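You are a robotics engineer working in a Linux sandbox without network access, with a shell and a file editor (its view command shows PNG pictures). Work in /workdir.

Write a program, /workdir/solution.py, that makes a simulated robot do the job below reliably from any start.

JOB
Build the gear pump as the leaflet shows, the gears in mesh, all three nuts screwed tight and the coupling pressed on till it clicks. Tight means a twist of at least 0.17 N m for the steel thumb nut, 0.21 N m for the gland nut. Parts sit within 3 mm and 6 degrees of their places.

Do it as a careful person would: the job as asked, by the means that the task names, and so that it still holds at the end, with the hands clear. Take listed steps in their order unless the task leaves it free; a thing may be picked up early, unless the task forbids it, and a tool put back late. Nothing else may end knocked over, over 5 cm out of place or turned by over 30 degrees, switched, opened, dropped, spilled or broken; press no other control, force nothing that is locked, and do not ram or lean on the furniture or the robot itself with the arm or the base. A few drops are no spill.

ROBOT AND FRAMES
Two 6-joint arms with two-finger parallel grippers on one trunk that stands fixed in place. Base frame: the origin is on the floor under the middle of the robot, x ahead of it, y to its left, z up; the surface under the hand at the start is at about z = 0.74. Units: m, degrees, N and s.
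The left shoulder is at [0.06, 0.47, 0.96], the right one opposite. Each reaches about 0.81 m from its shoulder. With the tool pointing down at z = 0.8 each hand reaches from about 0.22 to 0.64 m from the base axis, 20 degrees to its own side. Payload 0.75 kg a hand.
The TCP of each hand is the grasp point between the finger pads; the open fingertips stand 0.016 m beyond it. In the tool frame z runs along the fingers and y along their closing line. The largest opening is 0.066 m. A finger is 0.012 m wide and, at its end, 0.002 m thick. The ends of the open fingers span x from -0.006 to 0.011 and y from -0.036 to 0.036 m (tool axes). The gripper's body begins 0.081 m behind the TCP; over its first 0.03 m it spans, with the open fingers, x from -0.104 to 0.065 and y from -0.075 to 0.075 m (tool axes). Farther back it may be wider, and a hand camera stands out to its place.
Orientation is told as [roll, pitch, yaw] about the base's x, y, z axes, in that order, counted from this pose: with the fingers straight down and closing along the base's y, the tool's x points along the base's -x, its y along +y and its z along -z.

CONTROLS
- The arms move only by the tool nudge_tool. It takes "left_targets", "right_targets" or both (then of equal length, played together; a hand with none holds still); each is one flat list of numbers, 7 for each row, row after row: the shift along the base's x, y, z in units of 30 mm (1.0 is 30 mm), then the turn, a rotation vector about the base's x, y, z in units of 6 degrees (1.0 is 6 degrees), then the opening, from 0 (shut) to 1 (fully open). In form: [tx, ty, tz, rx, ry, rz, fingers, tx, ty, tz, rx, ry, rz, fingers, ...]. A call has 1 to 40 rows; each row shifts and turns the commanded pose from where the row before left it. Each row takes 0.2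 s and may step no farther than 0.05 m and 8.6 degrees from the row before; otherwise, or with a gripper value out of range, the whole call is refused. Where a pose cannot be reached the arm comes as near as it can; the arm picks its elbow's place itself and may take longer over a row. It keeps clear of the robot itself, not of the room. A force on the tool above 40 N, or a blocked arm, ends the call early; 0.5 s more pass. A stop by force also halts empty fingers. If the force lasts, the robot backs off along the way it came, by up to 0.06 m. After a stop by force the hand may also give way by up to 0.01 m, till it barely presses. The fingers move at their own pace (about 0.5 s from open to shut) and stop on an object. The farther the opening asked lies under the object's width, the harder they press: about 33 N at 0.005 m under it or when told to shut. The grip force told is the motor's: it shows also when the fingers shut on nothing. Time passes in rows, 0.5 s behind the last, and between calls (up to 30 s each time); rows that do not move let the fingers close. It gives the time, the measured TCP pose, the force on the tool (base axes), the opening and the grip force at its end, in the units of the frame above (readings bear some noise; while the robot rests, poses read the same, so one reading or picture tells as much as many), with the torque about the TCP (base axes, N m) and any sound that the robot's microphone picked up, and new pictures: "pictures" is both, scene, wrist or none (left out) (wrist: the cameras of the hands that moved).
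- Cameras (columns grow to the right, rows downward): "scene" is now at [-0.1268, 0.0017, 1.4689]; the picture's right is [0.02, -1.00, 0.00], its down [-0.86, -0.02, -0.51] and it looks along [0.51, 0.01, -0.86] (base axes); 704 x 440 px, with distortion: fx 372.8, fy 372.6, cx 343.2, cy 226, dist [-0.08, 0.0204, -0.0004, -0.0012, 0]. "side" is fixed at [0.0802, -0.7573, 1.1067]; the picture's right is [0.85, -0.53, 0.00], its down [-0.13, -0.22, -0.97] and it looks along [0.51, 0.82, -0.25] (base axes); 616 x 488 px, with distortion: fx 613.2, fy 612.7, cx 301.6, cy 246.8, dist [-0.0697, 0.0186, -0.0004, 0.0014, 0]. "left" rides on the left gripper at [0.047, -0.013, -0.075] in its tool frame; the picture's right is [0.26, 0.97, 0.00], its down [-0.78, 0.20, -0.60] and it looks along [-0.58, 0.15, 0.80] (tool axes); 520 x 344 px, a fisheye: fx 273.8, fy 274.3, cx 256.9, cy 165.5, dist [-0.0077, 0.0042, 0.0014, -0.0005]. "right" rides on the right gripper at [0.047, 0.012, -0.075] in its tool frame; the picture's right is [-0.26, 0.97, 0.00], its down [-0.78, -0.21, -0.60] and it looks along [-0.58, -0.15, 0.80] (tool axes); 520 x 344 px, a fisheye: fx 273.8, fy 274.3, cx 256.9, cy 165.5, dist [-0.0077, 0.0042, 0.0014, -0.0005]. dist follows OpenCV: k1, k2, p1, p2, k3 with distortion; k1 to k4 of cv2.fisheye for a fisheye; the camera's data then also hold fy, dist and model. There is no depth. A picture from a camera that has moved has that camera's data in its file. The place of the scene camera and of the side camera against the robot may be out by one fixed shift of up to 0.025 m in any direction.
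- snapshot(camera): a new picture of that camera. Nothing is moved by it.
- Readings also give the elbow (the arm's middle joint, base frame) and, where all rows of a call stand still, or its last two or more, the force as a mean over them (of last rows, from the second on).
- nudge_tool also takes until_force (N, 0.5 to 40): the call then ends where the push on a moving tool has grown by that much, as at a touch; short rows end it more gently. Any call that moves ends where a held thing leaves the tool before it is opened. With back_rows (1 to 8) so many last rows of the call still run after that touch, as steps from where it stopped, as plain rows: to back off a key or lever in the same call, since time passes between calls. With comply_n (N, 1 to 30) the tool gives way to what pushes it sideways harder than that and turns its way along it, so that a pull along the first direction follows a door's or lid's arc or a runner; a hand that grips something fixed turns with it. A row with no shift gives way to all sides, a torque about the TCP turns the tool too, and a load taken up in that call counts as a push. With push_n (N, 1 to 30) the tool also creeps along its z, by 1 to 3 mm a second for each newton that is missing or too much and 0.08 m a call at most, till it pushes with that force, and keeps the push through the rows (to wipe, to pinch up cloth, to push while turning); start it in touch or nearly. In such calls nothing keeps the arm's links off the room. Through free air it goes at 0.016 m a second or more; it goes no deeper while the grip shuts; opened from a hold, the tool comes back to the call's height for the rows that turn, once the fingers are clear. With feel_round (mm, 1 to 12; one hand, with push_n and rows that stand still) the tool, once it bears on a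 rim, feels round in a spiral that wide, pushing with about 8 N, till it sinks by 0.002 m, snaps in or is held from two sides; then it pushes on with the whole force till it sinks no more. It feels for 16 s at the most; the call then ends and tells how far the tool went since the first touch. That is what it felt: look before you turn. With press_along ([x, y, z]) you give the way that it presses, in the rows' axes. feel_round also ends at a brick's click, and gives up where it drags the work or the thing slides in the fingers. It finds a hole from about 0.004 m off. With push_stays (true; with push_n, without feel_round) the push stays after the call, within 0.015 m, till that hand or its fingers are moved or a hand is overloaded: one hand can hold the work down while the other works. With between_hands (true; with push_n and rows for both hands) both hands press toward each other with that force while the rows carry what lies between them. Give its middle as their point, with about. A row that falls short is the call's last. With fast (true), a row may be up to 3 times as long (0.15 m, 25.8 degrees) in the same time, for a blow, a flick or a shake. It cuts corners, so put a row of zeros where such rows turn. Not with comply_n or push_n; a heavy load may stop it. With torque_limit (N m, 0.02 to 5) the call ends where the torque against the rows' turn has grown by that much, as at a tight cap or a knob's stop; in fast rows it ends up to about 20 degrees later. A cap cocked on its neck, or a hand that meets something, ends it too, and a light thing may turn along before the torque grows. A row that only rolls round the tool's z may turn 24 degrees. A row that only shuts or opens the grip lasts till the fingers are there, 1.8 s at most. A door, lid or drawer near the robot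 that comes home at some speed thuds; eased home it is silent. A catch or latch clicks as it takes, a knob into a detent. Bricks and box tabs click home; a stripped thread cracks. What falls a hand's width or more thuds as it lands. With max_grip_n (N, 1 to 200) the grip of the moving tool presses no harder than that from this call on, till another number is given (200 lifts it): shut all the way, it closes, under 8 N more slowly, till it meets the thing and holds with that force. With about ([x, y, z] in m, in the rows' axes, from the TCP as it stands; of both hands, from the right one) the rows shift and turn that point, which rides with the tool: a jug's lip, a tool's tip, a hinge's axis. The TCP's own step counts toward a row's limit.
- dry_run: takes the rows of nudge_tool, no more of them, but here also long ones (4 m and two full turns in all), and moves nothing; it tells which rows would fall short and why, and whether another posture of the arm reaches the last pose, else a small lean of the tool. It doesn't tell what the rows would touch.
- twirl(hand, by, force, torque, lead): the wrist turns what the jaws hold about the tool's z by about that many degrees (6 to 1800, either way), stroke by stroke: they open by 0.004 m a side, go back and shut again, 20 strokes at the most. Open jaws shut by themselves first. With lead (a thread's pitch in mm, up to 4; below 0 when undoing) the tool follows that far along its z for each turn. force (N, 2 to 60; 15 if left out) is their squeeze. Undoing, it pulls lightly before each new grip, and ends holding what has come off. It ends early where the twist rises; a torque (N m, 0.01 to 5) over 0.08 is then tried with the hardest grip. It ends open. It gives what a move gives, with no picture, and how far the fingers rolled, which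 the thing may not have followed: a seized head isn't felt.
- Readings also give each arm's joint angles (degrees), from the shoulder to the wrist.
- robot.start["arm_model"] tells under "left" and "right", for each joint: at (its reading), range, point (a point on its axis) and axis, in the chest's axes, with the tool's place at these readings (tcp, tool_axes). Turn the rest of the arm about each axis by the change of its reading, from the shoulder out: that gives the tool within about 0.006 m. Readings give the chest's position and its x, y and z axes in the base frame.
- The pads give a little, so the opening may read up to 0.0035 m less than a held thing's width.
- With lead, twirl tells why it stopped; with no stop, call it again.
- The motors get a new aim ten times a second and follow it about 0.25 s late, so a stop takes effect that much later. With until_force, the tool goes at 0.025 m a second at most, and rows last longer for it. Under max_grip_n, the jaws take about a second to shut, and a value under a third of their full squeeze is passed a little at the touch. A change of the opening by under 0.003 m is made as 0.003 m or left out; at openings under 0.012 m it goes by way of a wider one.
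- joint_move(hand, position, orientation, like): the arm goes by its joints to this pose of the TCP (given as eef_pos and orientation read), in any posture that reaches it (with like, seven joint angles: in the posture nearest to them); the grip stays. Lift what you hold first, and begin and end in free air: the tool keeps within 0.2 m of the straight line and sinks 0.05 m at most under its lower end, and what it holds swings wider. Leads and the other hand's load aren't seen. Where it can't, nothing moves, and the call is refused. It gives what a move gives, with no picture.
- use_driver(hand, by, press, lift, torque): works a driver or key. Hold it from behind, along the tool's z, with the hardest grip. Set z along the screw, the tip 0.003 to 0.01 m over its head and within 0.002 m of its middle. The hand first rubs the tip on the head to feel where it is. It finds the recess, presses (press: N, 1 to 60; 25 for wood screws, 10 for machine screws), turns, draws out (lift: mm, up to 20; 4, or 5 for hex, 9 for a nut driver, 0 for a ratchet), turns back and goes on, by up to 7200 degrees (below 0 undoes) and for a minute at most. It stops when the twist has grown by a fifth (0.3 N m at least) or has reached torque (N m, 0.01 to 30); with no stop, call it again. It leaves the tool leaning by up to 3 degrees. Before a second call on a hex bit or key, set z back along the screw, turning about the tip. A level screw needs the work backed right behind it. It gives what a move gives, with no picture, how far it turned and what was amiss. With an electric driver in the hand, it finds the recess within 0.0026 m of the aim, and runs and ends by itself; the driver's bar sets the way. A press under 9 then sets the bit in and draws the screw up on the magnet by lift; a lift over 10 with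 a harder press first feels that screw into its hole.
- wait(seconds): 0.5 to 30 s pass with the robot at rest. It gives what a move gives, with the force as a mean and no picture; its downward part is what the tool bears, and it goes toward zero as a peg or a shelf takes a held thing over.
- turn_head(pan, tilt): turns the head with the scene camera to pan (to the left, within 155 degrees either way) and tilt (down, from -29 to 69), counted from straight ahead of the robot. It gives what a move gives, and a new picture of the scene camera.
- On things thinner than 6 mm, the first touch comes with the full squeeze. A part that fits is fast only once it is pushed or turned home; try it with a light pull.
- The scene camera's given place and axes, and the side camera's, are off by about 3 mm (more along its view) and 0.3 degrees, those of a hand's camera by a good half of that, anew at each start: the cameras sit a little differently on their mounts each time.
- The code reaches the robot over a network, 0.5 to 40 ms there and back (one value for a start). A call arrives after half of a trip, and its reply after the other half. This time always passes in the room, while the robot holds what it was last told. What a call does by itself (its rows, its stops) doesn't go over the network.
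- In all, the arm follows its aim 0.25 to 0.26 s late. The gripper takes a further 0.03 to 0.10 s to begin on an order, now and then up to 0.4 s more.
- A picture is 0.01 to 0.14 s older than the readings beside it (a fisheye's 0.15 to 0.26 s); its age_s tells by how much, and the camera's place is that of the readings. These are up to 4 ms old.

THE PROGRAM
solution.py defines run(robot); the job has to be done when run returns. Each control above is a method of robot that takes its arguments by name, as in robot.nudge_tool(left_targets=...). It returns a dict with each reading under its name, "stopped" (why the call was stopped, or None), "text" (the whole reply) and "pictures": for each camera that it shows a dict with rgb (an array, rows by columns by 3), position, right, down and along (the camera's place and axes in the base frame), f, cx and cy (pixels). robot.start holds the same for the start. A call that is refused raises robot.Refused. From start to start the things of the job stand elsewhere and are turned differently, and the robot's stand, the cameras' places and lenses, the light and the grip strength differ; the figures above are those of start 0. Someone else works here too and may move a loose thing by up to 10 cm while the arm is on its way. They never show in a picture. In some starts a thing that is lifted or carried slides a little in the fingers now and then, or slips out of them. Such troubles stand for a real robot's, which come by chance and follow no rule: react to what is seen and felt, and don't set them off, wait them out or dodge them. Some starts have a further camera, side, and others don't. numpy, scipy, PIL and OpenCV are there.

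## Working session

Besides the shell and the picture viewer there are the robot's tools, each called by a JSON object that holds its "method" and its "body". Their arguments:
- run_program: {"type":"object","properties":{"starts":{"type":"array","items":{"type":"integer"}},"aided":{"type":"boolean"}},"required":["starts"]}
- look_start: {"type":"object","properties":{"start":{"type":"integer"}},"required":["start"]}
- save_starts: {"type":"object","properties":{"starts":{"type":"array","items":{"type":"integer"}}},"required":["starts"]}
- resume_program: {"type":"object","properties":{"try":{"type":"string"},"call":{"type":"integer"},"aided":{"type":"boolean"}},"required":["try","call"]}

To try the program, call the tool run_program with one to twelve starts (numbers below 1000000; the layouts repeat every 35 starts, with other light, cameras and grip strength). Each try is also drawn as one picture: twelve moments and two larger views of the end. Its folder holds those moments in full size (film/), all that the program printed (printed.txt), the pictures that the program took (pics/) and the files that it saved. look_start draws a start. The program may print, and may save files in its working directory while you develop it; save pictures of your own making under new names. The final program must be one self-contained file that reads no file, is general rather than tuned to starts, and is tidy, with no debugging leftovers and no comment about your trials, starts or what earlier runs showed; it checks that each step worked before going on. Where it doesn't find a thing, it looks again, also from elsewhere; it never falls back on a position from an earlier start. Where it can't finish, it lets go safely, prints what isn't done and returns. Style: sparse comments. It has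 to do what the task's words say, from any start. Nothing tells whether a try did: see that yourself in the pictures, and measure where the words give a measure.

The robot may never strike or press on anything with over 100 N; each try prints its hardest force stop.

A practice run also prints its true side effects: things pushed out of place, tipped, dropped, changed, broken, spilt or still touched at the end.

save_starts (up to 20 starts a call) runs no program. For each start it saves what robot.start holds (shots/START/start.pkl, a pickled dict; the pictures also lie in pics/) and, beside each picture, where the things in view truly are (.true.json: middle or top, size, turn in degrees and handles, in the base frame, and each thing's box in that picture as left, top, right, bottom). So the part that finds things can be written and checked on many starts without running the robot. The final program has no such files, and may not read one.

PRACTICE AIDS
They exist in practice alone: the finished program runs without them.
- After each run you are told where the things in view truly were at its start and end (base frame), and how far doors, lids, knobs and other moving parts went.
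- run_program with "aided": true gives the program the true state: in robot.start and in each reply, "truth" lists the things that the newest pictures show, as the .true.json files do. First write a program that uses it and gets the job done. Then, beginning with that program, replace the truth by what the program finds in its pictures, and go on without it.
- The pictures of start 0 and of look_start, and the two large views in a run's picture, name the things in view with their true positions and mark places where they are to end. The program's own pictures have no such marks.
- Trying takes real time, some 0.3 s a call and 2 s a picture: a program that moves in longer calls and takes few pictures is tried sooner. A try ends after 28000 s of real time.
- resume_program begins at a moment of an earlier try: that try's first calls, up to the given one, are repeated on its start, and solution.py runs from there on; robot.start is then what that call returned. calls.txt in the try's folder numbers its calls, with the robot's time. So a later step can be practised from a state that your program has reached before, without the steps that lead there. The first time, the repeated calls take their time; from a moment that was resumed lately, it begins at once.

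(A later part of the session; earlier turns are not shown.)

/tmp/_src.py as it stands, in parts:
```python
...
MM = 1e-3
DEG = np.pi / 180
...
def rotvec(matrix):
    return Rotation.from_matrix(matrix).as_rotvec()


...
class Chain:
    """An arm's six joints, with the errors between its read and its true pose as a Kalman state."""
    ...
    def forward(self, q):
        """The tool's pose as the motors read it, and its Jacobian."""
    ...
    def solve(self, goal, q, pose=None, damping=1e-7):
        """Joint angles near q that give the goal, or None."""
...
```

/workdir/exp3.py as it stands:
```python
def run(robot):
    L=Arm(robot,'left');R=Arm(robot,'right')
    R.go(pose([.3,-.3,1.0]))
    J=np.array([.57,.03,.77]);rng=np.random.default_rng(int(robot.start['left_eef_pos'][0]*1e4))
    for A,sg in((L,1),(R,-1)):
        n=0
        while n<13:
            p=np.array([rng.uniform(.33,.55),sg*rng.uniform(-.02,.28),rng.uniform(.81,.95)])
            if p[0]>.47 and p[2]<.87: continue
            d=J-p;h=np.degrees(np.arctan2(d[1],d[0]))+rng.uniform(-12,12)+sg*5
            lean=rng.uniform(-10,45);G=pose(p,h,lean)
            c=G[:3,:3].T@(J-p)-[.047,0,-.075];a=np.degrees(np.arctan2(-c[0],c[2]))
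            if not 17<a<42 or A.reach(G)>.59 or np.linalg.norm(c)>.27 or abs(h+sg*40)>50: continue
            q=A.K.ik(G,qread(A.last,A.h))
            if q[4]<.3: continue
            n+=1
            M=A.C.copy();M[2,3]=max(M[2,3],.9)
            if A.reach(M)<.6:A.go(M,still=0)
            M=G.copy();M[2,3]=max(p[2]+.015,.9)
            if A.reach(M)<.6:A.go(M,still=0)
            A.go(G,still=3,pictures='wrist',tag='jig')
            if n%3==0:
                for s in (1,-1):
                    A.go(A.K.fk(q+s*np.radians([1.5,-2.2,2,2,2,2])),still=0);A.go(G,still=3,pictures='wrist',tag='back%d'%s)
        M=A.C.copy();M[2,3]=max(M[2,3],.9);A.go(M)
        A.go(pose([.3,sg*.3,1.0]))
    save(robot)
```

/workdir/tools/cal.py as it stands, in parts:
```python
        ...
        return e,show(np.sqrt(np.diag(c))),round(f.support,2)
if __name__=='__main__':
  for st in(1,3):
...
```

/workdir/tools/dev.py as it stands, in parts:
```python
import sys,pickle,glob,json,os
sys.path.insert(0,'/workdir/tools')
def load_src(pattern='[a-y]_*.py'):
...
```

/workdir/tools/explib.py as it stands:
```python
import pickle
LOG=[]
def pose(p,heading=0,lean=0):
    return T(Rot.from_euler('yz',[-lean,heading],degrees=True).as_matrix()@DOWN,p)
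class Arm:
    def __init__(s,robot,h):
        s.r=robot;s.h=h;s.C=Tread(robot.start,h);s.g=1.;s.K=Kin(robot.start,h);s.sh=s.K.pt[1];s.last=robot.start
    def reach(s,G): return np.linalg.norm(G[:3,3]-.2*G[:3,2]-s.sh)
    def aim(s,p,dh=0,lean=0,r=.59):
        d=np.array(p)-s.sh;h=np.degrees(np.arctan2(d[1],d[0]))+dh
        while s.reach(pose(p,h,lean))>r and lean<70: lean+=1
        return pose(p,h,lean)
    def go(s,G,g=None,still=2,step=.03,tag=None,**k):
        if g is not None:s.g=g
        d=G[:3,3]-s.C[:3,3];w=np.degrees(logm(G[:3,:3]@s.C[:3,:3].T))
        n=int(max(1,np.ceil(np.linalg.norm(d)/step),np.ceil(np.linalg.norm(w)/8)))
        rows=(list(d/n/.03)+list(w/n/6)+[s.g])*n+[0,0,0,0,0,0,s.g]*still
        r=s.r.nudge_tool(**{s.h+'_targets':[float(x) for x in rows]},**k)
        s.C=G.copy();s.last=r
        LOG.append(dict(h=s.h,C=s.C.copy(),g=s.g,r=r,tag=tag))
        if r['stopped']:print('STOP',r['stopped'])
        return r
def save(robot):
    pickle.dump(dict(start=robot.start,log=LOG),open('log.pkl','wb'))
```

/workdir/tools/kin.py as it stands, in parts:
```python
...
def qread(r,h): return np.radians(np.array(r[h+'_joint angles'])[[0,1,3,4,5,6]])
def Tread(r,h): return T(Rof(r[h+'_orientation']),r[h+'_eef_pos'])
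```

```bash
cd /workdir && cat tools/plot.py; cat > /tmp/a.py <<'E'
import sys;sys.path.insert(0,'/workdir/tools')
from dev import *
import kin
from plot import *
def fused(K,r,h):
    q0=kin.qread(r,h);G=kin.Tread(r,h);q=q0.copy();W=np.repeat([1/(.05*MM),1/(.04*DEG)],3)
    for _ in range(2):
        T,J=K.forward(q);e=np.r_[G[:3,3]-T[:3,3],rotvec(G[:3,:3]@T[:3,:3].T)]
        A=np.vstack([J*W[:,None],np.eye(6)/(.04*DEG)]);b=np.r_[e*W,(q0-q)/(.04*DEG)]
        d=np.linalg.lstsq(A,b,rcond=None)[0];q+=d
    return q,(b-A@d)
if __name__=='__main__':
  D=pickle.load(open(f'/workdir/runs/006_start0/log.pkl','rb'));h='left';K=Chain(D['start'],h)
  R=np.array([fused(K,e['r'],h)[1] for e in D['log'] if e['h']==h]);print(R.mean(0),R.std(0))
  for tag in('j0_0','j0_1','j0_4','j1_1'):
    E=[e for e in D['log'] if e['tag']==tag];q0=fused(K,E[0]['r'],h)[0];c0=K.solve(E[0]['C'],q0);j=int(tag[-1]);print(tag)
    for e in E[:36]:
        q=fused(K,e['r'],h)[0];print(f"{(K.solve(e['C'],q)-c0)[j]/DEG:5.2f}",(q-q0)/DEG,(np.array(e['r']['left_eef_pos'])-E[0]['r']['left_eef_pos'])*1e3,e['r']['left_wrist_force'],e['r']['left_moment'])
E
cp /tmp/a.py tools/fused.py; python3 /tmp/a.py
```

```text
import numpy as np, cv2
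COL=[(0,0,255),(255,0,0),(0,150,0),(0,0,0),(200,0,200),(0,160,200),(150,150,0)]
def grid(cells,cols,out,w=370,h=220):
    rows=(len(cells)+cols-1)//cols
    im=np.full((rows*h,cols*w,3),255,np.uint8)
    for i,(name,series) in enumerate(cells):
        ox,oy=(i%cols)*w,(i//cols)*h
        series=[s if isinstance(s,tuple) else (np.arange(len(s)),s) for s in series]
        xs=np.concatenate([s[0] for s in series]);ys=np.concatenate([s[1] for s in series])
        x0,x1,y0,y1=xs.min(),xs.max()+1e-9,ys.min(),ys.max()+1e-9
        for s,c in zip(series,COL):
            P=np.stack([ox+8+(np.asarray(s[0])-x0)/(x1-x0)*(w-16),oy+h-8-(np.asarray(s[1])-y0)/(y1-y0)*(h-28)],1).astype(np.int32)
            if len(s)>2:
                for p in P: cv2.circle(im,tuple(int(v) for v in p),2,c,-1)
            else: cv2.polylines(im,[P],False,c,1)
        cv2.putText(im,f'{name} x{x0:.3g}..{x1:.3g} y{y0:.3g}..{y1:.3g}',(ox+4,oy+13),0,.42,(0,0,0));cv2.rectangle(im,(ox,oy),(ox+w,oy+h),(200,200,200))
    cv2.imwrite(out,im)
[-0.19  0.23 -0.11 -0.61 -0.61 -0.07  0.31 -0.32 -0.64  0.05  0.    0.03] [0.32 0.27 0.17 0.65 0.69 0.65 0.68 0.78 0.75 0.42 0.58 0.47]
j0_0
 0.00 [0. 0. 0. 0. 0. 0.] [0. 0. 0.] [-13.6, 11.2, 0.3] [-0.12, -0.18, 0.03]
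 0.20 [ 0.12  0.52 -1.13  0.1   0.48 -0.16] [ 0.5 -2.7  0.9] [-14.4, 12.9, 0.3] [-0.07, -0.19, -0.03]
 0.40 [ 0.47  0.7  -1.41  0.11  0.6  -0.19] [-1.9 -6.   0.5] [-12.5, 11.4, -0.8] [-0.11, -0.09, 0.0]
 0.60 [ 0.64  0.68 -1.38  0.09  0.55 -0.25] [-3.1 -7.5  0.6] [3.0, -1.8, 2.5] [0.19, 0.12, -0.03]
 0.80 [ 0.95  0.67 -0.99  0.01  0.13  0.02] [-5.5 -9.9 -1.2] [1.1, -0.1, 0.5] [-0.04, 0.07, 0.03]
 1.00 [ 1.07  0.66 -0.97  0.07  0.13 -0.18] [ -6.7 -11.1  -1.3] [0.0, 0.3, 0.6] [0.13, 0.07, 0.0]
 1.20 [ 1.3   0.69 -0.98  0.06  0.11 -0.2 ] [ -8.4 -13.1  -1.5] [4.7, -4.2, 1.7] [0.14, 0.17, 0.0]
 1.00 [ 1.31  0.72 -0.7   0.06 -0.08 -0.2 ] [ -8.8 -12.8  -3.5] [-0.2, -0.4, 0.1] [0.11, 0.0, -0.02]
 0.80 [ 1.2   0.71 -0.69  0.08 -0.   -0.08] [ -8.2 -11.7  -3.6] [-4.7, 5.0, -0.6] [-0.22, -0.11, -0.02]
 0.60 [ 0.95  0.73 -0.71  0.08  0.11 -0.1 ] [-6.5 -9.4 -3.8] [-11.6, 8.6, -0.3] [-0.15, -0.14, 0.03]
 0.40 [ 0.65  0.72 -0.87  0.09  0.26 -0.33] [-4.  -6.9 -2.9] [-11.2, 9.5, -0.4] [-0.07, -0.19, 0.02]
 0.20 [ 0.52  0.77 -1.65  0.1   0.77 -0.21] [-2.  -6.7  1.1] [-14.2, 12.0, -0.7] [-0.16, -0.1, 0.01]
 0.00 [ 0.26  0.79 -1.65  0.11  0.79 -0.19] [-0.1 -4.3  0.8] [-9.2, 7.4, 0.7] [0.05, 0.1, 0.04]
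-0.20 [ 0.13  0.8  -1.7   0.1   0.83 -0.2 ] [ 0.9 -3.2  0.9] [-7.5, 5.4, 1.1] [0.12, 0.15, 0.0]
-0.40 [-0.11  0.79 -1.46  0.1   0.36 -0.17] [ 3.1 -1.4  0.2] [4.9, -4.8, 2.5] [0.13, 0.18, 0.0]
-0.60 [-0.31  0.82 -1.18  0.11  0.23 -0.18] [ 4.1  0.8 -1.8] [5.6, -6.4, 1.6] [0.18, 0.12, -0.02]
-0.80 [-0.46  0.8  -1.1   0.08  0.13 -0.1 ] [ 5.3  2.2 -2. ] [-5.1, 3.8, 1.0] [-0.07, -0.02, -0.02]
-1.00 [-0.69  0.8  -1.1   0.08  0.13 -0.11] [ 7.1  4.3 -2. ] [6.2, -3.9, 2.4] [0.11, 0.17, -0.02]
-1.20 [-0.83  0.81 -1.1   0.11  0.13 -0.19] [ 8.1  5.5 -2.1] [4.9, -4.0, 0.9] [0.08, 0.07, -0.02]
-1.40 [-1.07  0.81 -1.08  0.12  0.13 -0.07] [ 9.8  7.7 -2.2] [3.9, -5.0, 0.6] [0.04, 0.06, 0.03]
-1.60 [-1.3   0.87 -1.14  0.18  0.18 -0.29] [11.4  9.6 -2.7] [-7.2, 4.9, 0.0] [-0.09, -0.22, 0.0]
-1.40 [-1.33  0.81 -0.71  0.19 -0.01 -0.31] [10.8 10.5 -4.6] [8.7, -6.5, 1.2] [0.12, 0.19, 0.0]
-1.20 [-1.26  0.84 -0.72  0.18  0.1  -0.28] [10.1 10.1 -5. ] [-10.4, 8.0, -0.8] [-0.14, -0.2, -0.01]
-1.00 [-0.96  0.81 -0.71  0.1   0.09  0.03] [ 8.   7.6 -4.8] [-4.1, 2.7, 0.2] [-0.09, 0.01, 0.02]
-0.80 [-0.67  0.84 -0.91 -0.01  0.2  -0.12] [ 6.3  4.9 -3.9] [-1.1, -0.1, 0.2] [-0.04, 0.03, 0.02]
-0.60 [-0.49  0.84 -0.91 -0.21  0.17  0.12] [ 5.4  3.7 -3.8] [-6.4, 6.2, 0.3] [-0.05, 0.05, -0.03]
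-0.40 [-0.39  0.81 -0.89  0.29  0.13 -0.23] [ 3.8  1.7 -3.6] [4.1, -3.5, 1.1] [0.06, 0.19, -0.04]
-0.20 [-0.09  0.84 -0.91 -0.02  0.   -0.08] [ 2.4 -0.6 -3.6] [-6.3, 6.3, -0.5] [-0.04, -0.14, 0.01]
 0.00 [-0.03  0.85 -0.99  0.09  0.31 -0.28] [ 1.2 -1.  -3.7] [-9.6, 8.8, -1.7] [-0.11, -0.17, -0.02]
 0.20 [ 0.28  0.85 -1.01  0.01  0.3   0.03] [-0.9 -3.6 -3.5] [-6.0, 5.9, -0.1] [-0.07, -0.03, 0.0]
 0.40 [ 0.56  0.85 -1.02 -0.11  0.26  0.11] [-2.7 -5.9 -3.4] [-1.6, 1.6, 0.9] [0.04, 0.26, 0.04]
 0.60 [ 0.87  0.88 -1.04 -0.3   0.27  0.13] [-4.8 -8.3 -3.6] [-5.0, 4.1, 1.0] [0.06, 0.16, 0.01]
 0.80 [ 0.87  0.89 -1.08 -0.01  0.25  0.13] [-5.1 -9.  -3.4] [-4.2, 4.3, 0.5] [0.17, 0.05, -0.03]
 1.00 [ 1.19  0.88 -1.73  0.    0.9   0.05] [ -7.3 -12.2   0.1] [-13.8, 11.9, -1.6] [-0.08, -0.19, -0.01]
 1.20 [ 1.24  0.9  -1.88  0.01  0.94  0.02] [ -7.4 -12.9   0.8] [-2.2, 2.2, 2.5] [0.09, 0.1, 0.0]
 1.00 [ 1.27  0.92 -1.88  0.01  0.93  0.03] [ -7.6 -13.1   0.6] [4.5, -4.5, 1.8] [0.14, 0.19, -0.02]
j0_1
 0.00 [0. 0. 0. 0. 0. 0.] [0. 0. 0.] [5.7, -5.2, 1.6] [0.09, 0.22, 0.0]
 0.40 [-0.01  0.12 -0.03 -0.    0.28 -0.  ] [-0.6  0.7 -1.7] [-6.9, 5.3, 2.1] [0.04, 0.0, 0.01]
 0.80 [-0.01  0.31 -0.01 -0.    0.29 -0.  ] [-0.9  1.  -4. ] [-0.4, 0.5, 3.9] [0.18, 0.1, 0.03]
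 1.20 [ 0.01  0.68  0.13 -0.   -0.05  0.  ] [-1.2  0.9 -8.8] [2.5, -1.6, 3.1] [0.17, 0.17, 0.02]
 1.60 [-0.02  1.51  0.01 -0.01  0.03 -0.01] [ -1.9   2.  -17.8] [-13.3, 10.9, 0.5] [-0.14, -0.17, 0.0]
 2.00 [-0.    2.16 -0.36 -0.01  0.57  0.  ] [ -3.2   2.8 -23.7] [-13.9, 12.6, 0.6] [-0.13, -0.15, 0.06]
 2.40 [-0.02  2.19  0.25  0.03 -0.14 -0.11] [ -3.4   3.1 -27. ] [-6.8, 6.6, 0.7] [-0.11, -0.15, 0.0]
 2.00 [-0.02  2.2  -0.03  0.02  0.56 -0.11] [ -4.2   3.8 -26.3] [-11.1, 9.4, 0.1] [-0.06, -0.18, 0.0]
 1.60 [-0.02  2.21 -0.32  0.08  0.49 -0.13] [ -3.2   2.8 -24.4] [5.1, -5.6, 0.6] [0.18, 0.09, -0.01]
 1.20 [-0.12  2.21 -0.52  0.15  0.79 -0.29] [ -2.7   3.6 -23.6] [-7.8, 6.0, -3.4] [-0.06, -0.21, 0.01]
 0.80 [-0.13  2.19 -0.38  0.12  0.45 -0.29] [ -2.1   3.4 -23.7] [11.2, -10.1, -2.4] [0.16, 0.02, 0.0]
 0.40 [-0.14  2.15 -0.35  0.21  0.58 -0.32] [ -2.6   3.6 -23.7] [12.7, -10.5, -3.8] [0.04, -0.08, 0.01]
-0.00 [-0.14  2.   -0.31  0.12  0.9  -0.29] [ -3.1   4.3 -22.7] [3.3, -1.8, -5.9] [-0.2, -0.13, 0.01]
-0.40 [-0.13  1.51 -0.34  0.03  0.75 -0.3 ] [ -1.8   3.4 -16.5] [4.8, -4.1, -5.4] [-0.16, -0.01, 0.01]
-0.80 [-0.15  1.09 -0.35  0.12  0.79 -0.29] [ -1.3   2.9 -11.6] [6.4, -5.2, -4.9] [-0.03, -0.23, 0.0]
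-1.20 [-0.13  0.77 -0.42  0.16  1.01 -0.3 ] [-1.4  2.6 -7.8] [1.9, -1.6, -6.1] [-0.12, -0.2, -0.01]
-1.60 [-0.03  0.31 -0.48 -0.07  0.64 -0.13] [-0.1  0.7 -1.4] [9.7, -8.1, -5.1] [-0.08, -0.02, -0.01]
-2.00 [-0.06 -0.32 -0.33 -0.01  0.47 -0.16] [0.7 0.3 5.2] [9.8, -8.6, -3.4] [0.05, -0.08, -0.01]
-2.40 [-0.04 -0.7  -0.42 -0.01  0.39 -0.11] [ 1.5 -0.6 10.5] [15.2, -14.1, -2.2] [0.2, 0.08, -0.03]
-2.80 [-0.04 -0.74 -0.44  0.09  0.98 -0.13] [ 0.   0.2 10. ] [1.9, -1.9, -5.6] [-0.05, -0.21, 0.03]
-3.20 [-0.04 -1.31 -0.47 -0.01  0.85 -0.15] [ 1.2 -0.4 17.1] [9.2, -8.2, -4.1] [-0.08, 0.07, 0.01]
-2.80 [-0.05 -1.37 -0.15 -0.01  0.34 -0.15] [ 1.6 -0.6 16.5] [9.3, -7.2, -3.6] [-0.07, -0.2, 0.03]
-2.40 [-0.05 -1.39  0.18 -0.01  0.19 -0.15] [ 1.  -0.1 14.7] [-0.3, -0.4, -4.2] [-0.09, -0.19, 0.01]
-2.00 [-0.05 -1.39 -0.02 -0.01  0.09 -0.15] [ 1.8 -0.8 16.3] [6.1, -5.8, 1.1] [0.15, 0.1, -0.03]
-1.60 [-0.05 -1.38 -0.4  -0.01  0.59 -0.15] [ 1.7 -0.7 17.9] [0.9, 0.2, 1.3] [0.18, 0.1, -0.02]
-1.20 [-0.05 -1.12 -0.46 -0.01  0.46 -0.15] [ 1.9 -0.9 15.5] [-12.7, 10.8, 0.0] [-0.07, -0.21, 0.0]
-0.80 [-0.06 -0.98  0.24  0.01 -0.06 -0.22] [ 1.1  0.  10. ] [5.3, -3.9, 1.9] [0.12, 0.13, 0.01]
-0.40 [-0.05 -0.71  0.1   0.01  0.51 -0.21] [-0.3  0.9  6.8] [-14.7, 11.8, -0.3] [-0.14, -0.16, 0.03]
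 0.00 [-0.07 -0.16  0.03  0.01  0.59 -0.22] [-0.7  1.7  0.7] [-13.3, 11.4, 0.8] [-0.11, -0.16, 0.01]
 0.40 [-0.06 -0.12  0.02  0.01  0.06 -0.21] [0.4 0.5 1.2] [0.7, -0.8, 3.0] [0.13, 0.14, 0.0]
 0.80 [-0.05  0.05  0.5   0.01 -0.46 -0.22] [ 0.   0.8 -3.2] [2.8, -3.1, 2.4] [0.14, 0.19, 0.03]
 1.20 [-0.06  1.08 -0.14  0.    0.57 -0.21] [ -1.9   2.5 -12.6] [-10.4, 9.1, 1.4] [-0.05, 0.05, 0.02]
 1.60 [-0.06  1.24  0.06  0.    0.19 -0.22] [ -1.8   2.5 -15.2] [-11.2, 9.6, 1.4] [-0.07, -0.19, 0.01]
 2.00 [-0.08  1.66  0.09 -0.    0.32 -0.22] [ -2.7   3.5 -20.5] [-12.3, 9.7, 0.7] [-0.07, -0.17, 0.0]
 2.40 [-0.07  1.73  0.16  0.    0.04 -0.22] [ -2.4   3.1 -21.3] [1.3, -1.7, 3.4] [0.2, 0.14, 0.0]
 2.00 [-0.07  1.79 -0.05 -0.    0.66 -0.22] [ -3.3   3.9 -21.6] [-14.9, 11.4, 0.7] [-0.13, -0.18, 0.01]
j0_4
 0.00 [0. 0. 0. 0. 0. 0.] [0. 0. 0.] [-6.6, 4.9, -2.1] [-0.09, -0.19, 0.01]
 0.25 [-0.    0.03  0.32 -0.   -0.24 -0.  ] [-0.4  0.4 -2.1] [9.9, -9.3, -1.2] [0.19, 0.14, 0.01]
 0.50 [-0.01  0.03  0.47  0.05  0.24 -0.02] [-2.   1.7 -4. ] [-2.7, 1.3, -1.7] [-0.1, -0.22, 0.01]
 0.75 [-0.02  0.03  0.47  0.05  0.24 -0.03] [-1.9  1.8 -3.9] [-2.3, 2.0, -2.9] [-0.11, -0.22, 0.0]
 1.00 [-0.03  0.02  0.88 -0.02  0.15 -0.1 ] [-2.7  2.9 -6.4] [5.4, -4.8, -2.0] [-0.19, -0.1, -0.02]
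 1.25 [-0.03 -0.03  0.88 -0.12  0.68 -0.07] [-3.8  4.1 -6.8] [-6.3, 4.6, -2.3] [-0.13, -0.23, 0.02]
 1.50 [-0.03 -0.03  0.83 -0.12  0.9  -0.07] [-4.2  4.4 -6.7] [-5.2, 5.6, -3.3] [-0.09, -0.21, 0.02]
 1.25 [-0.02 -0.02  0.12 -0.12  1.19 -0.06] [-2.8  3.1 -2.5] [-9.3, 7.3, -2.4] [-0.06, -0.21, 0.02]
 1.00 [-0.03 -0.01 -0.16 -0.12  1.29 -0.07] [-2.1  2.7 -0.9] [-10.5, 8.1, -0.9] [-0.01, -0.13, 0.0]
 0.75 [-0.03 -0.01 -0.16 -0.12  1.19 -0.07] [-1.9  2.5 -0.7] [-10.0, 8.4, -0.9] [0.2, 0.1, 0.0]
 0.50 [-0.03 -0.   -0.91 -0.12  1.06 -0.07] [0.6 0.3 4.5] [-2.7, 3.1, 0.7] [0.2, 0.13, 0.0]
 0.25 [-0.03 -0.01 -0.91 -0.12  0.97 -0.07] [0.8 0.1 4.7] [-6.5, 4.7, 0.6] [0.1, 0.05, -0.03]
 0.00 [-0.03 -0.02 -0.09 -0.11 -0.22 -0.07] [ 1.2 -0.2  1.2] [8.8, -7.6, 0.8] [0.16, 0.12, -0.03]
-0.25 [-0.03 -0.02 -0.09 -0.11 -0.22 -0.07] [ 1.2 -0.2  1.2] [-7.8, 7.2, -0.5] [-0.08, -0.14, -0.02]
-0.50 [-0.02 -0.01 -0.11 -0.11 -0.33 -0.07] [ 1.5 -0.5  1.5] [-1.8, 2.0, 0.8] [0.15, 0.15, -0.01]
-0.75 [-0.02 -0.02 -0.11 -0.11 -0.42 -0.07] [ 1.7 -0.7  1.7] [-3.2, 1.3, 0.4] [0.18, 0.12, 0.01]
-1.00 [-0.02  0.02 -0.33 -0.11 -0.46 -0.07] [ 2.4 -1.3  2.8] [-7.5, 6.2, -0.4] [0.21, 0.06, -0.03]
-1.25 [-0.02  0.   -0.29 -0.11 -1.03 -0.07] [ 3.6 -2.3  3.7] [-2.0, 0.6, 0.6] [0.19, 0.11, -0.03]
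-1.50 [-0.03  0.02 -0.32 -0.11 -1.55 -0.08] [ 5.  -3.3  4.6] [7.1, -6.0, 1.1] [0.19, 0.12, 0.0]
-1.75 [-0.03  0.02 -0.32 -0.11 -1.55 -0.08] [ 5.  -3.3  4.6] [-3.7, 3.3, 0.0] [-0.02, -0.1, -0.02]
-2.00 [-0.03  0.01 -0.52 -0.11 -1.85 -0.08] [ 6.2 -4.4  6.6] [2.2, -2.3, 0.9] [0.18, 0.12, -0.02]
-1.75 [-0.03  0.02 -0.52 -0.11 -1.85 -0.08] [ 6.2 -4.4  6.5] [4.8, -4.3, 1.3] [0.04, -0.03, 0.01]
-1.50 [-0.03  0.03 -0.48 -0.11 -1.81 -0.08] [ 6.  -4.2  6.1] [7.4, -6.4, 2.4] [0.15, 0.12, 0.01]
-1.25 [-0.02  0.06 -0.75 -0.11 -0.78 -0.07] [ 4.3 -3.   5.8] [-12.0, 10.7, -1.0] [-0.16, -0.12, -0.01]
-1.00 [-0.02  0.05 -0.75 -0.11 -0.78 -0.07] [ 4.3 -3.   5.9] [-11.1, 10.2, -0.8] [-0.17, -0.14, 0.01]
-0.75 [-0.02  0.05 -0.75 -0.11 -0.78 -0.07] [ 4.3 -3.   5.9] [3.6, -2.6, 1.2] [0.11, 0.2, 0.03]
-0.50 [-0.04  0.01 -0.88 -0.12  0.2  -0.07] [ 2.6 -1.2  5.6] [-11.3, 10.1, -1.2] [-0.12, -0.11, -0.02]
-0.25 [-0.04  0.04 -0.99 -0.12  0.28 -0.07] [ 2.7 -1.3  5.8] [4.8, -3.7, 1.5] [0.11, 0.23, 0.01]
 0.00 [-0.02  0.05 -0.12 -0.11 -0.37 -0.07] [ 1.5 -0.6  0.8] [0.3, -1.6, -0.4] [-0.09, -0.03, -0.04]
 0.25 [-0.02  0.07 -0.13 -0.11 -0.15 -0.07] [ 1.  -0.2  0.3] [9.4, -8.0, 1.1] [0.11, 0.16, 0.02]
 0.50 [-0.02  0.02 -0.04 -0.11  0.11 -0.07] [ 0.2  0.6 -0.1] [1.0, -0.8, -1.2] [-0.13, -0.18, 0.01]
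 0.75 [-0.01 -0.01 -0.03 -0.11  0.43 -0.06] [-0.7  1.1 -0.4] [-4.7, 4.4, -1.5] [-0.14, -0.17, 0.0]
 1.00 [-0.02  0.02 -0.29 -0.12  0.89 -0.07] [-0.9  1.5  0.3] [-5.8, 3.6, -0.4] [-0.07, -0.11, 0.01]
 1.25 [-0.02  0.01 -0.29 -0.12  1.17 -0.06] [-1.6  2.  -0.1] [-5.4, 4.0, -1.4] [-0.1, -0.17, -0.01]
 1.50 [-0.02  0.03 -0.48 -0.12  1.59 -0.06] [-2.   2.4  0.3] [-8.6, 7.7, -1.8] [-0.09, -0.14, 0.02]
 1.25 [-0.04  0.03 -0.51 -0.12  1.65 -0.07] [-1.9  2.6  0.4] [-10.6, 9.0, -0.9] [-0.12, -0.22, -0.03]
j1_1
 0.00 [0. 0. 0. 0. 0. 0.] [0. 0. 0.] [-0.8, -0.2, -0.4] [-0.02, -0.15, -0.04]
 0.40 [-0.12  0.01  0.01  0.21  0.09 -0.3 ] [ 0.1  0.8 -0.3] [-1.5, 0.1, 3.2] [0.15, 0.16, -0.05]
 0.80 [-0.12  0.4   0.03  0.21  0.4  -0.3 ] [-1.5  1.9 -3.8] [-5.2, 3.4, 1.7] [-0.09, -0.17, 0.0]
 1.20 [-0.14  0.82 -0.02  0.2   0.05 -0.31] [-1.   1.8 -6.4] [-1.5, -0.4, 4.1] [0.14, 0.16, -0.03]
 1.60 [-0.12  1.22 -0.04  0.21  0.35 -0.3 ] [-2.5  2.7 -9.8] [-4.9, 2.4, 1.6] [-0.08, -0.19, 0.0]
 2.00 [-0.13  1.44 -0.    0.23  0.08 -0.47] [ -2.4   2.7 -11.3] [-1.3, 0.3, 2.6] [0.16, 0.13, -0.04]
 2.40 [-0.13  1.82 -0.03 -0.29  0.39  0.6 ] [ -3.4   4.2 -14.5] [-1.8, 2.6, 2.5] [-0.1, 0.01, 0.06]
 2.00 [-0.13  1.79  0.   -0.29  0.9   0.61] [ -4.9   5.3 -15.1] [-3.5, 3.2, 0.9] [-0.14, -0.16, 0.04]
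 1.60 [-0.11  1.81 -0.03 -0.59  0.66  0.9 ] [ -4.    4.9 -14.8] [-0.7, 0.7, -2.0] [-0.14, -0.14, 0.09]
 1.20 [-0.11  1.79 -0.12 -0.41  0.91  0.58] [ -4.2   4.8 -14.5] [0.5, 0.5, -5.1] [0.05, -0.02, -0.05]
 0.80 [-0.11  1.77 -0.17 -0.11  0.74  0.48] [ -3.7   3.9 -13.9] [4.0, -4.0, -5.0] [0.03, 0.12, 0.03]
 0.40 [-0.14  1.31 -0.13 -0.11  0.86  0.47] [ -3.2   3.8 -10.7] [2.3, -2.5, -6.2] [0.05, 0.05, 0.0]
 0.00 [-0.09  0.89 -0.13 -0.57  0.27  0.81] [-0.7  2.3 -6.6] [6.3, -5.0, -5.0] [0.04, 0.02, -0.03]
-0.40 [-0.11  0.55 -0.16 -0.3   0.29  0.58] [-0.1  1.6 -3.9] [5.9, -5.1, -3.8] [0.13, 0.11, 0.0]
-0.80 [-0.11  0.1  -0.09 -0.31  0.5   0.57] [-0.2  1.7 -1. ] [3.4, -2.4, -6.8] [-0.15, -0.14, 0.03]
-1.20 [-0.1  -0.27 -0.15 -0.3   0.55  0.58] [0.6 1.  2.1] [4.5, -4.6, -4.7] [0.06, 0.13, 0.01]
-1.60 [-0.1  -0.68 -0.14 -0.49  0.49  0.81] [1.5 0.6 5.3] [5.8, -4.2, -4.2] [0.08, 0.22, 0.01]
-2.00 [-0.09 -1.16 -0.17 -0.21  0.65  0.16] [ 1.8 -0.2  9. ] [4.6, -3.1, -5.0] [0.08, 0.05, -0.02]
-2.40 [-0.11 -1.68 -0.12 -0.09  0.65 -0.01] [ 2.4 -0.6 12.8] [4.5, -2.2, -6.2] [-0.13, -0.12, 0.05]
-2.80 [-0.09 -1.99 -0.12 -0.08  0.76  0.  ] [ 2.5 -0.9 15.1] [5.1, -3.7, -4.4] [0.11, 0.19, -0.03]
-3.20 [-0.1  -2.35 -0.13 -0.08  0.78  0.  ] [ 3.1 -1.3 17.9] [3.0, -3.4, -5.4] [-0.09, -0.07, 0.0]
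-2.80 [-0.11 -2.37 -0.16 -0.08  0.25 -0.01] [ 4.7 -2.3 19.1] [3.5, -4.6, -1.5] [0.16, 0.14, -0.02]
-2.40 [-0.14 -2.44 -0.11  0.1   0.68  0.08] [ 3.4 -1.4 18.7] [-0.3, 0.7, -1.0] [-0.15, -0.1, 0.06]
-2.00 [-0.1  -2.37 -0.16 -0.1   0.35  0.48] [ 4.4 -2.2 18.9] [0.1, 0.2, 3.0] [0.1, 0.18, 0.04]
-1.60 [ 0.06 -2.16 -0.12 -1.12  0.19  1.48] [ 4.3 -2.  17.3] [-0.9, 2.1, 2.7] [-0.01, 0.08, 0.08]
-1.20 [ 0.07 -1.53 -0.11 -0.57  0.18  0.41] [ 2.8 -1.9 12.3] [-2.4, 0.3, 2.2] [-0.02, -0.07, -0.03]
-0.80 [-0.07 -1.18 -0.13  0.61  0.16 -0.71] [ 2.2 -1.9  9.7] [-2.3, 0.8, 3.4] [0.02, -0.02, -0.02]
-0.40 [-0.06 -1.   -0.09 -0.76 -0.    0.91] [ 3.  -0.5  8.3] [1.2, 0.5, 3.4] [0.08, 0.22, 0.03]
 0.00 [-0.04 -0.54 -0.1  -0.78  0.08  0.99] [2.  0.1 4.6] [0.6, -1.2, 3.4] [0.16, 0.19, 0.0]
 0.40 [-0.07 -0.15 -0.07 -0.8   0.18  0.98] [1.1 1.1 1.3] [-1.7, 1.7, 1.8] [-0.1, -0.08, 0.06]
 0.80 [-0.08  0.17 -0.05 -0.83  0.41  1.04] [-0.1  2.1 -1.6] [-1.9, 2.7, 3.0] [-0.15, -0.17, 0.05]
 1.20 [-0.04  0.6  -0.09 -0.82  0.2   1.05] [-0.3  1.9 -4.5] [-0.5, 0.5, 3.8] [0.1, 0.21, -0.01]
 1.60 [-0.11  0.96 -0.06 -0.09  0.22  0.19] [-1.4  2.2 -7.4] [-1.5, 1.2, 1.6] [-0.12, -0.19, -0.06]
 2.00 [-0.12  1.3  -0.05  0.01  0.17 -0.01] [ -2.    2.6 -10.1] [-1.7, 1.5, 2.6] [-0.1, -0.15, -0.04]
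 2.40 [-0.12  1.77 -0.05  0.01  0.18 -0.01] [ -2.9   3.3 -13.7] [-0.5, 0.4, 3.3] [0.06, -0.03, -0.03]
 2.00 [-0.09  1.78 -0.05  0.11  0.37 -0.1 ] [ -3.7   3.4 -14.1] [0.8, -0.5, 0.3] [-0.02, -0.07, -0.04]
```

```bash
cd /workdir && cat > exp4.py <<'E'
def run(robot):
    L=Arm(robot,'left')
    L.go(pose([.55,.1,.9],-37,40));G=pose([.575,.0425,.86],-40,40);print(L.reach(G))
    L.go(G,tag='a')
    def raw(rows,tag,**k):
        r=robot.nudge_tool(left_targets=[float(x) for x in rows],**k);LOG.append(dict(h='left',C=L.C.copy(),g=1,r=r,tag=tag))
        if r['stopped']:print(tag,r['stopped'])
        return r
    for i in range(10):raw([0,0,0,0,0,0,1],'zero')
    for i in range(6):raw([0,0,0,0,0,0,1]*6,'zero6')
    for i in range(12):raw([0,0,.0003*(-1)**i,0,0,0,1],'tiny')
    for i in range(8):raw([0,0,.0003*(-1)**i,0,0,0,1]+[0,0,0,0,0,0,1]*4,'tiny+still')
    for i in range(8):raw([0,0,.0003*(-1)**i,0,0,0,1]*8,'tiny8')
    for i in range(6):
        raw([0,0,.2,0,0,0,1]*5,'up');raw([0,0,-.1,0,0,0,1]*10,'down')
    for i in range(6):
        raw([0,0,.2,0,0,0,1]*5,'up');raw([0,0,-.1,0,0,0,1]*10+[0,0,0,0,0,0,1]*5,'down+still')
    for i in range(6):
        raw([0,0,.2,0,0,0,1]*5,'up');raw([0,0,-.1,0,0,0,1]*10,'down until',until_force=30)
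    for i in range(6):
        raw([0,0,.2,0,0,0,1]*5,'up');r=raw([0,0,-.1,0,0,0,1]*10,'down comply',comply_n=3)
    print(r['text'])
    for i in range(4):
        raw([0,0,.2,0,0,0,1]*5,'up');r=raw([0,0,0,0,0,0,1]*6,'push',push_n=4,press_along=[0,0,-1])
    print(r['text'])
    for i in range(6):
        r=robot.joint_move(hand='left',position=[.575,.0425,.88+.02*(i%2)],orientation=[0,-40,-40]);LOG.append(dict(h='left',C=L.C.copy(),g=1,r=r,tag='joint'))
    print(r['text'])
    save(robot)
E
cat tools/kin.py tools/explib.py exp4.py > solution.py
```

```text
(no output)
```

{"method": "run_program", "body": {"starts": [1]}}

```text
start 1: the program ran to its end; ended at 184 s after 108 calls; force stops 0; side effects: none; picture: runs/008_start1/film.png
truly, at the start (base frame, m): dowel pin middle [0.585, 0.25, 0.76], turned -90.0 degrees; dowel pin middle [0.585, 0.202, 0.76], turned -90.0 degrees; carbon bush middle [0.387, 0.159, 0.747], turned -94.0 degrees; carbon bush middle [0.509, 0.17, 0.747], turned -68.0 degrees; gear case middle [0.494, -0.134, 0.748], turned -99.0 degrees; drive gear middle [0.585, 0.364, 0.785], turned -79.0 degrees; idler gear middle [0.585, 0.304, 0.766], turned -79.0 degrees; pump cover middle [0.642, -0.192, 0.752], turned -85.0 degrees; shaft seal middle [0.517, 0.283, 0.747], turned -63.0 degrees; steel thumb nut middle [0.422, -0.124, 0.75], turned -103.0 degrees; steel thumb nut middle [0.359, -0.165, 0.75], turned -108.0 degrees; gland nut middle [0.358, -0.248, 0.75], turned -76.0 degrees; shaft coupling middle [0.405, 0.337, 0.752], turned -57.0 degrees
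truly, at the end (base frame, m): dowel pin middle [0.585, 0.25, 0.76], turned -90.0 degrees; dowel pin middle [0.585, 0.202, 0.76], turned -90.0 degrees; carbon bush middle [0.387, 0.159, 0.747], turned -94.0 degrees; carbon bush middle [0.509, 0.17, 0.747], turned -68.0 degrees; gear case middle [0.494, -0.134, 0.748], turned -99.0 degrees; drive gear middle [0.585, 0.364, 0.785], turned -79.0 degrees; idler gear middle [0.585, 0.304, 0.766], turned -79.0 degrees; pump cover middle [0.642, -0.192, 0.752], turned -85.0 degrees; shaft seal middle [0.517, 0.283, 0.747], turned -63.0 degrees; steel thumb nut middle [0.422, -0.124, 0.75], turned -103.0 degrees; steel thumb nut middle [0.359, -0.165, 0.75], turned -108.0 degrees; gland nut middle [0.358, -0.248, 0.75], turned -76.0 degrees; shaft coupling middle [0.405, 0.337, 0.752], turned -57.0 degrees; gear pump leaflet middle [0.799, -0.034, 0.873], turned -89.0 degrees
0.54344349075758
time: 165.8
left_eef_pos: [0.573, 0.0438, 0.8591]
left_orientation: [-0.1, -40.1, -40.1]
left_wrist_force: [1.1, -0.8, 3.7]
left_moment: [0.17, 0.2, 0.02]
left_grip_width: 0.066
left_grasp_force: 0.1
left_joint angles: [39.6, 46.8, 0.0, 64.8, 0.9, 28.4, -1.2]
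left_elbow: [0.2599, 0.3048, 1.122]
right_eef_pos: [0.3473, -0.0566, 0.9827]
right_orientation: [-0.7, 0.5, 0.2]
right_wrist_force: [0.2, 0.7, 0.6]
right_moment: [0.03, -0.04, -0.01]
right_grip_width: 0.066
right_grasp_force: 0.0
right_joint angles: [55.2, 31.3, 0.0, 59.3, 0.1, 90.3, 54.9]
right_elbow: [0.1781, -0.3002, 1.1859]
left joints allow a turn about the tool's z of: [170.0, -170.0]
chest position: [-0.0, 0.0001, 0.9599]
chest axes: [[1.0, 0.0, 0.0], [0.0, 1.0, 0.0], [0.0, 0.0, 1.0]]
head pan, tilt: [14.7, 43.5]
time: 179.0
left_eef_pos: [0.5719, 0.0448, 0.8982]
left_orientation: [-0.1, -39.1, -40.1]
left_wrist_force: [7.2, -5.7, 1.2]
left_mean force: [7.9, -6.22, -1.81]
left_moment: [0.19, 0.19, 0.04]
left_grip_width: 0.066
left_grasp_force: 0.0
left_joint angles: [39.6, 43.9, 0.0, 61.9, 0.8, 35.1, -1.1]
left_elbow: [0.2529, 0.3101, 1.135]
right_eef_pos: [0.3474, -0.0566, 0.9828]
right_orientation: [-0.7, 0.5, 0.2]
right_wrist_force: [0.2, -0.7, -0.3]
right_mean force: [-0.11, -0.09, -0.19]
right_moment: [-0.04, -0.01, -0.01]
right_grip_width: 0.066
right_grasp_force: 0.0
right_joint angles: [55.2, 31.3, 0.0, 59.3, 0.1, 90.3, 54.9]
right_elbow: [0.1781, -0.3002, 1.1859]
left joints allow a turn about the tool's z of: [170.0, -170.0]
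chest position: [-0.0, 0.0001, 0.9599]
chest axes: [[1.0, 0.0, 0.0], [0.0, 1.0, 0.0], [0.0, 0.0, 1.0]]
head pan, tilt: [14.7, 43.5]
time: 183.8
left_eef_pos: [0.5704, 0.0464, 0.8717]
left_orientation: [0.1, -37.6, -40.3]
left_wrist_force: [-1.3, 1.7, -3.8]
left_moment: [-0.12, -0.18, -0.04]
left_grip_width: 0.066
left_grasp_force: 0.0
left_joint angles: [39.6, 46.0, 0.0, 62.5, 0.6, 34.0, -1.1]
left_elbow: [0.258, 0.306, 1.1249]
right_eef_pos: [0.3473, -0.0566, 0.9828]
right_orientation: [-0.7, 0.5, 0.2]
right_wrist_force: [-0.3, 0.9, 0.0]
right_moment: [0.02, 0.0, 0.0]
right_grip_width: 0.066
right_grasp_force: 0.0
right_joint angles: [55.2, 31.3, 0.0, 59.3, 0.1, 90.3, 54.9]
right_elbow: [0.1781, -0.3002, 1.1859]
chest position: [-0.0, 0.0001, 0.9599]
chest axes: [[1.0, 0.0, 0.0], [0.0, 1.0, 0.0], [0.0, 0.0, 1.0]]
head pan, tilt: [14.7, 43.5]
```

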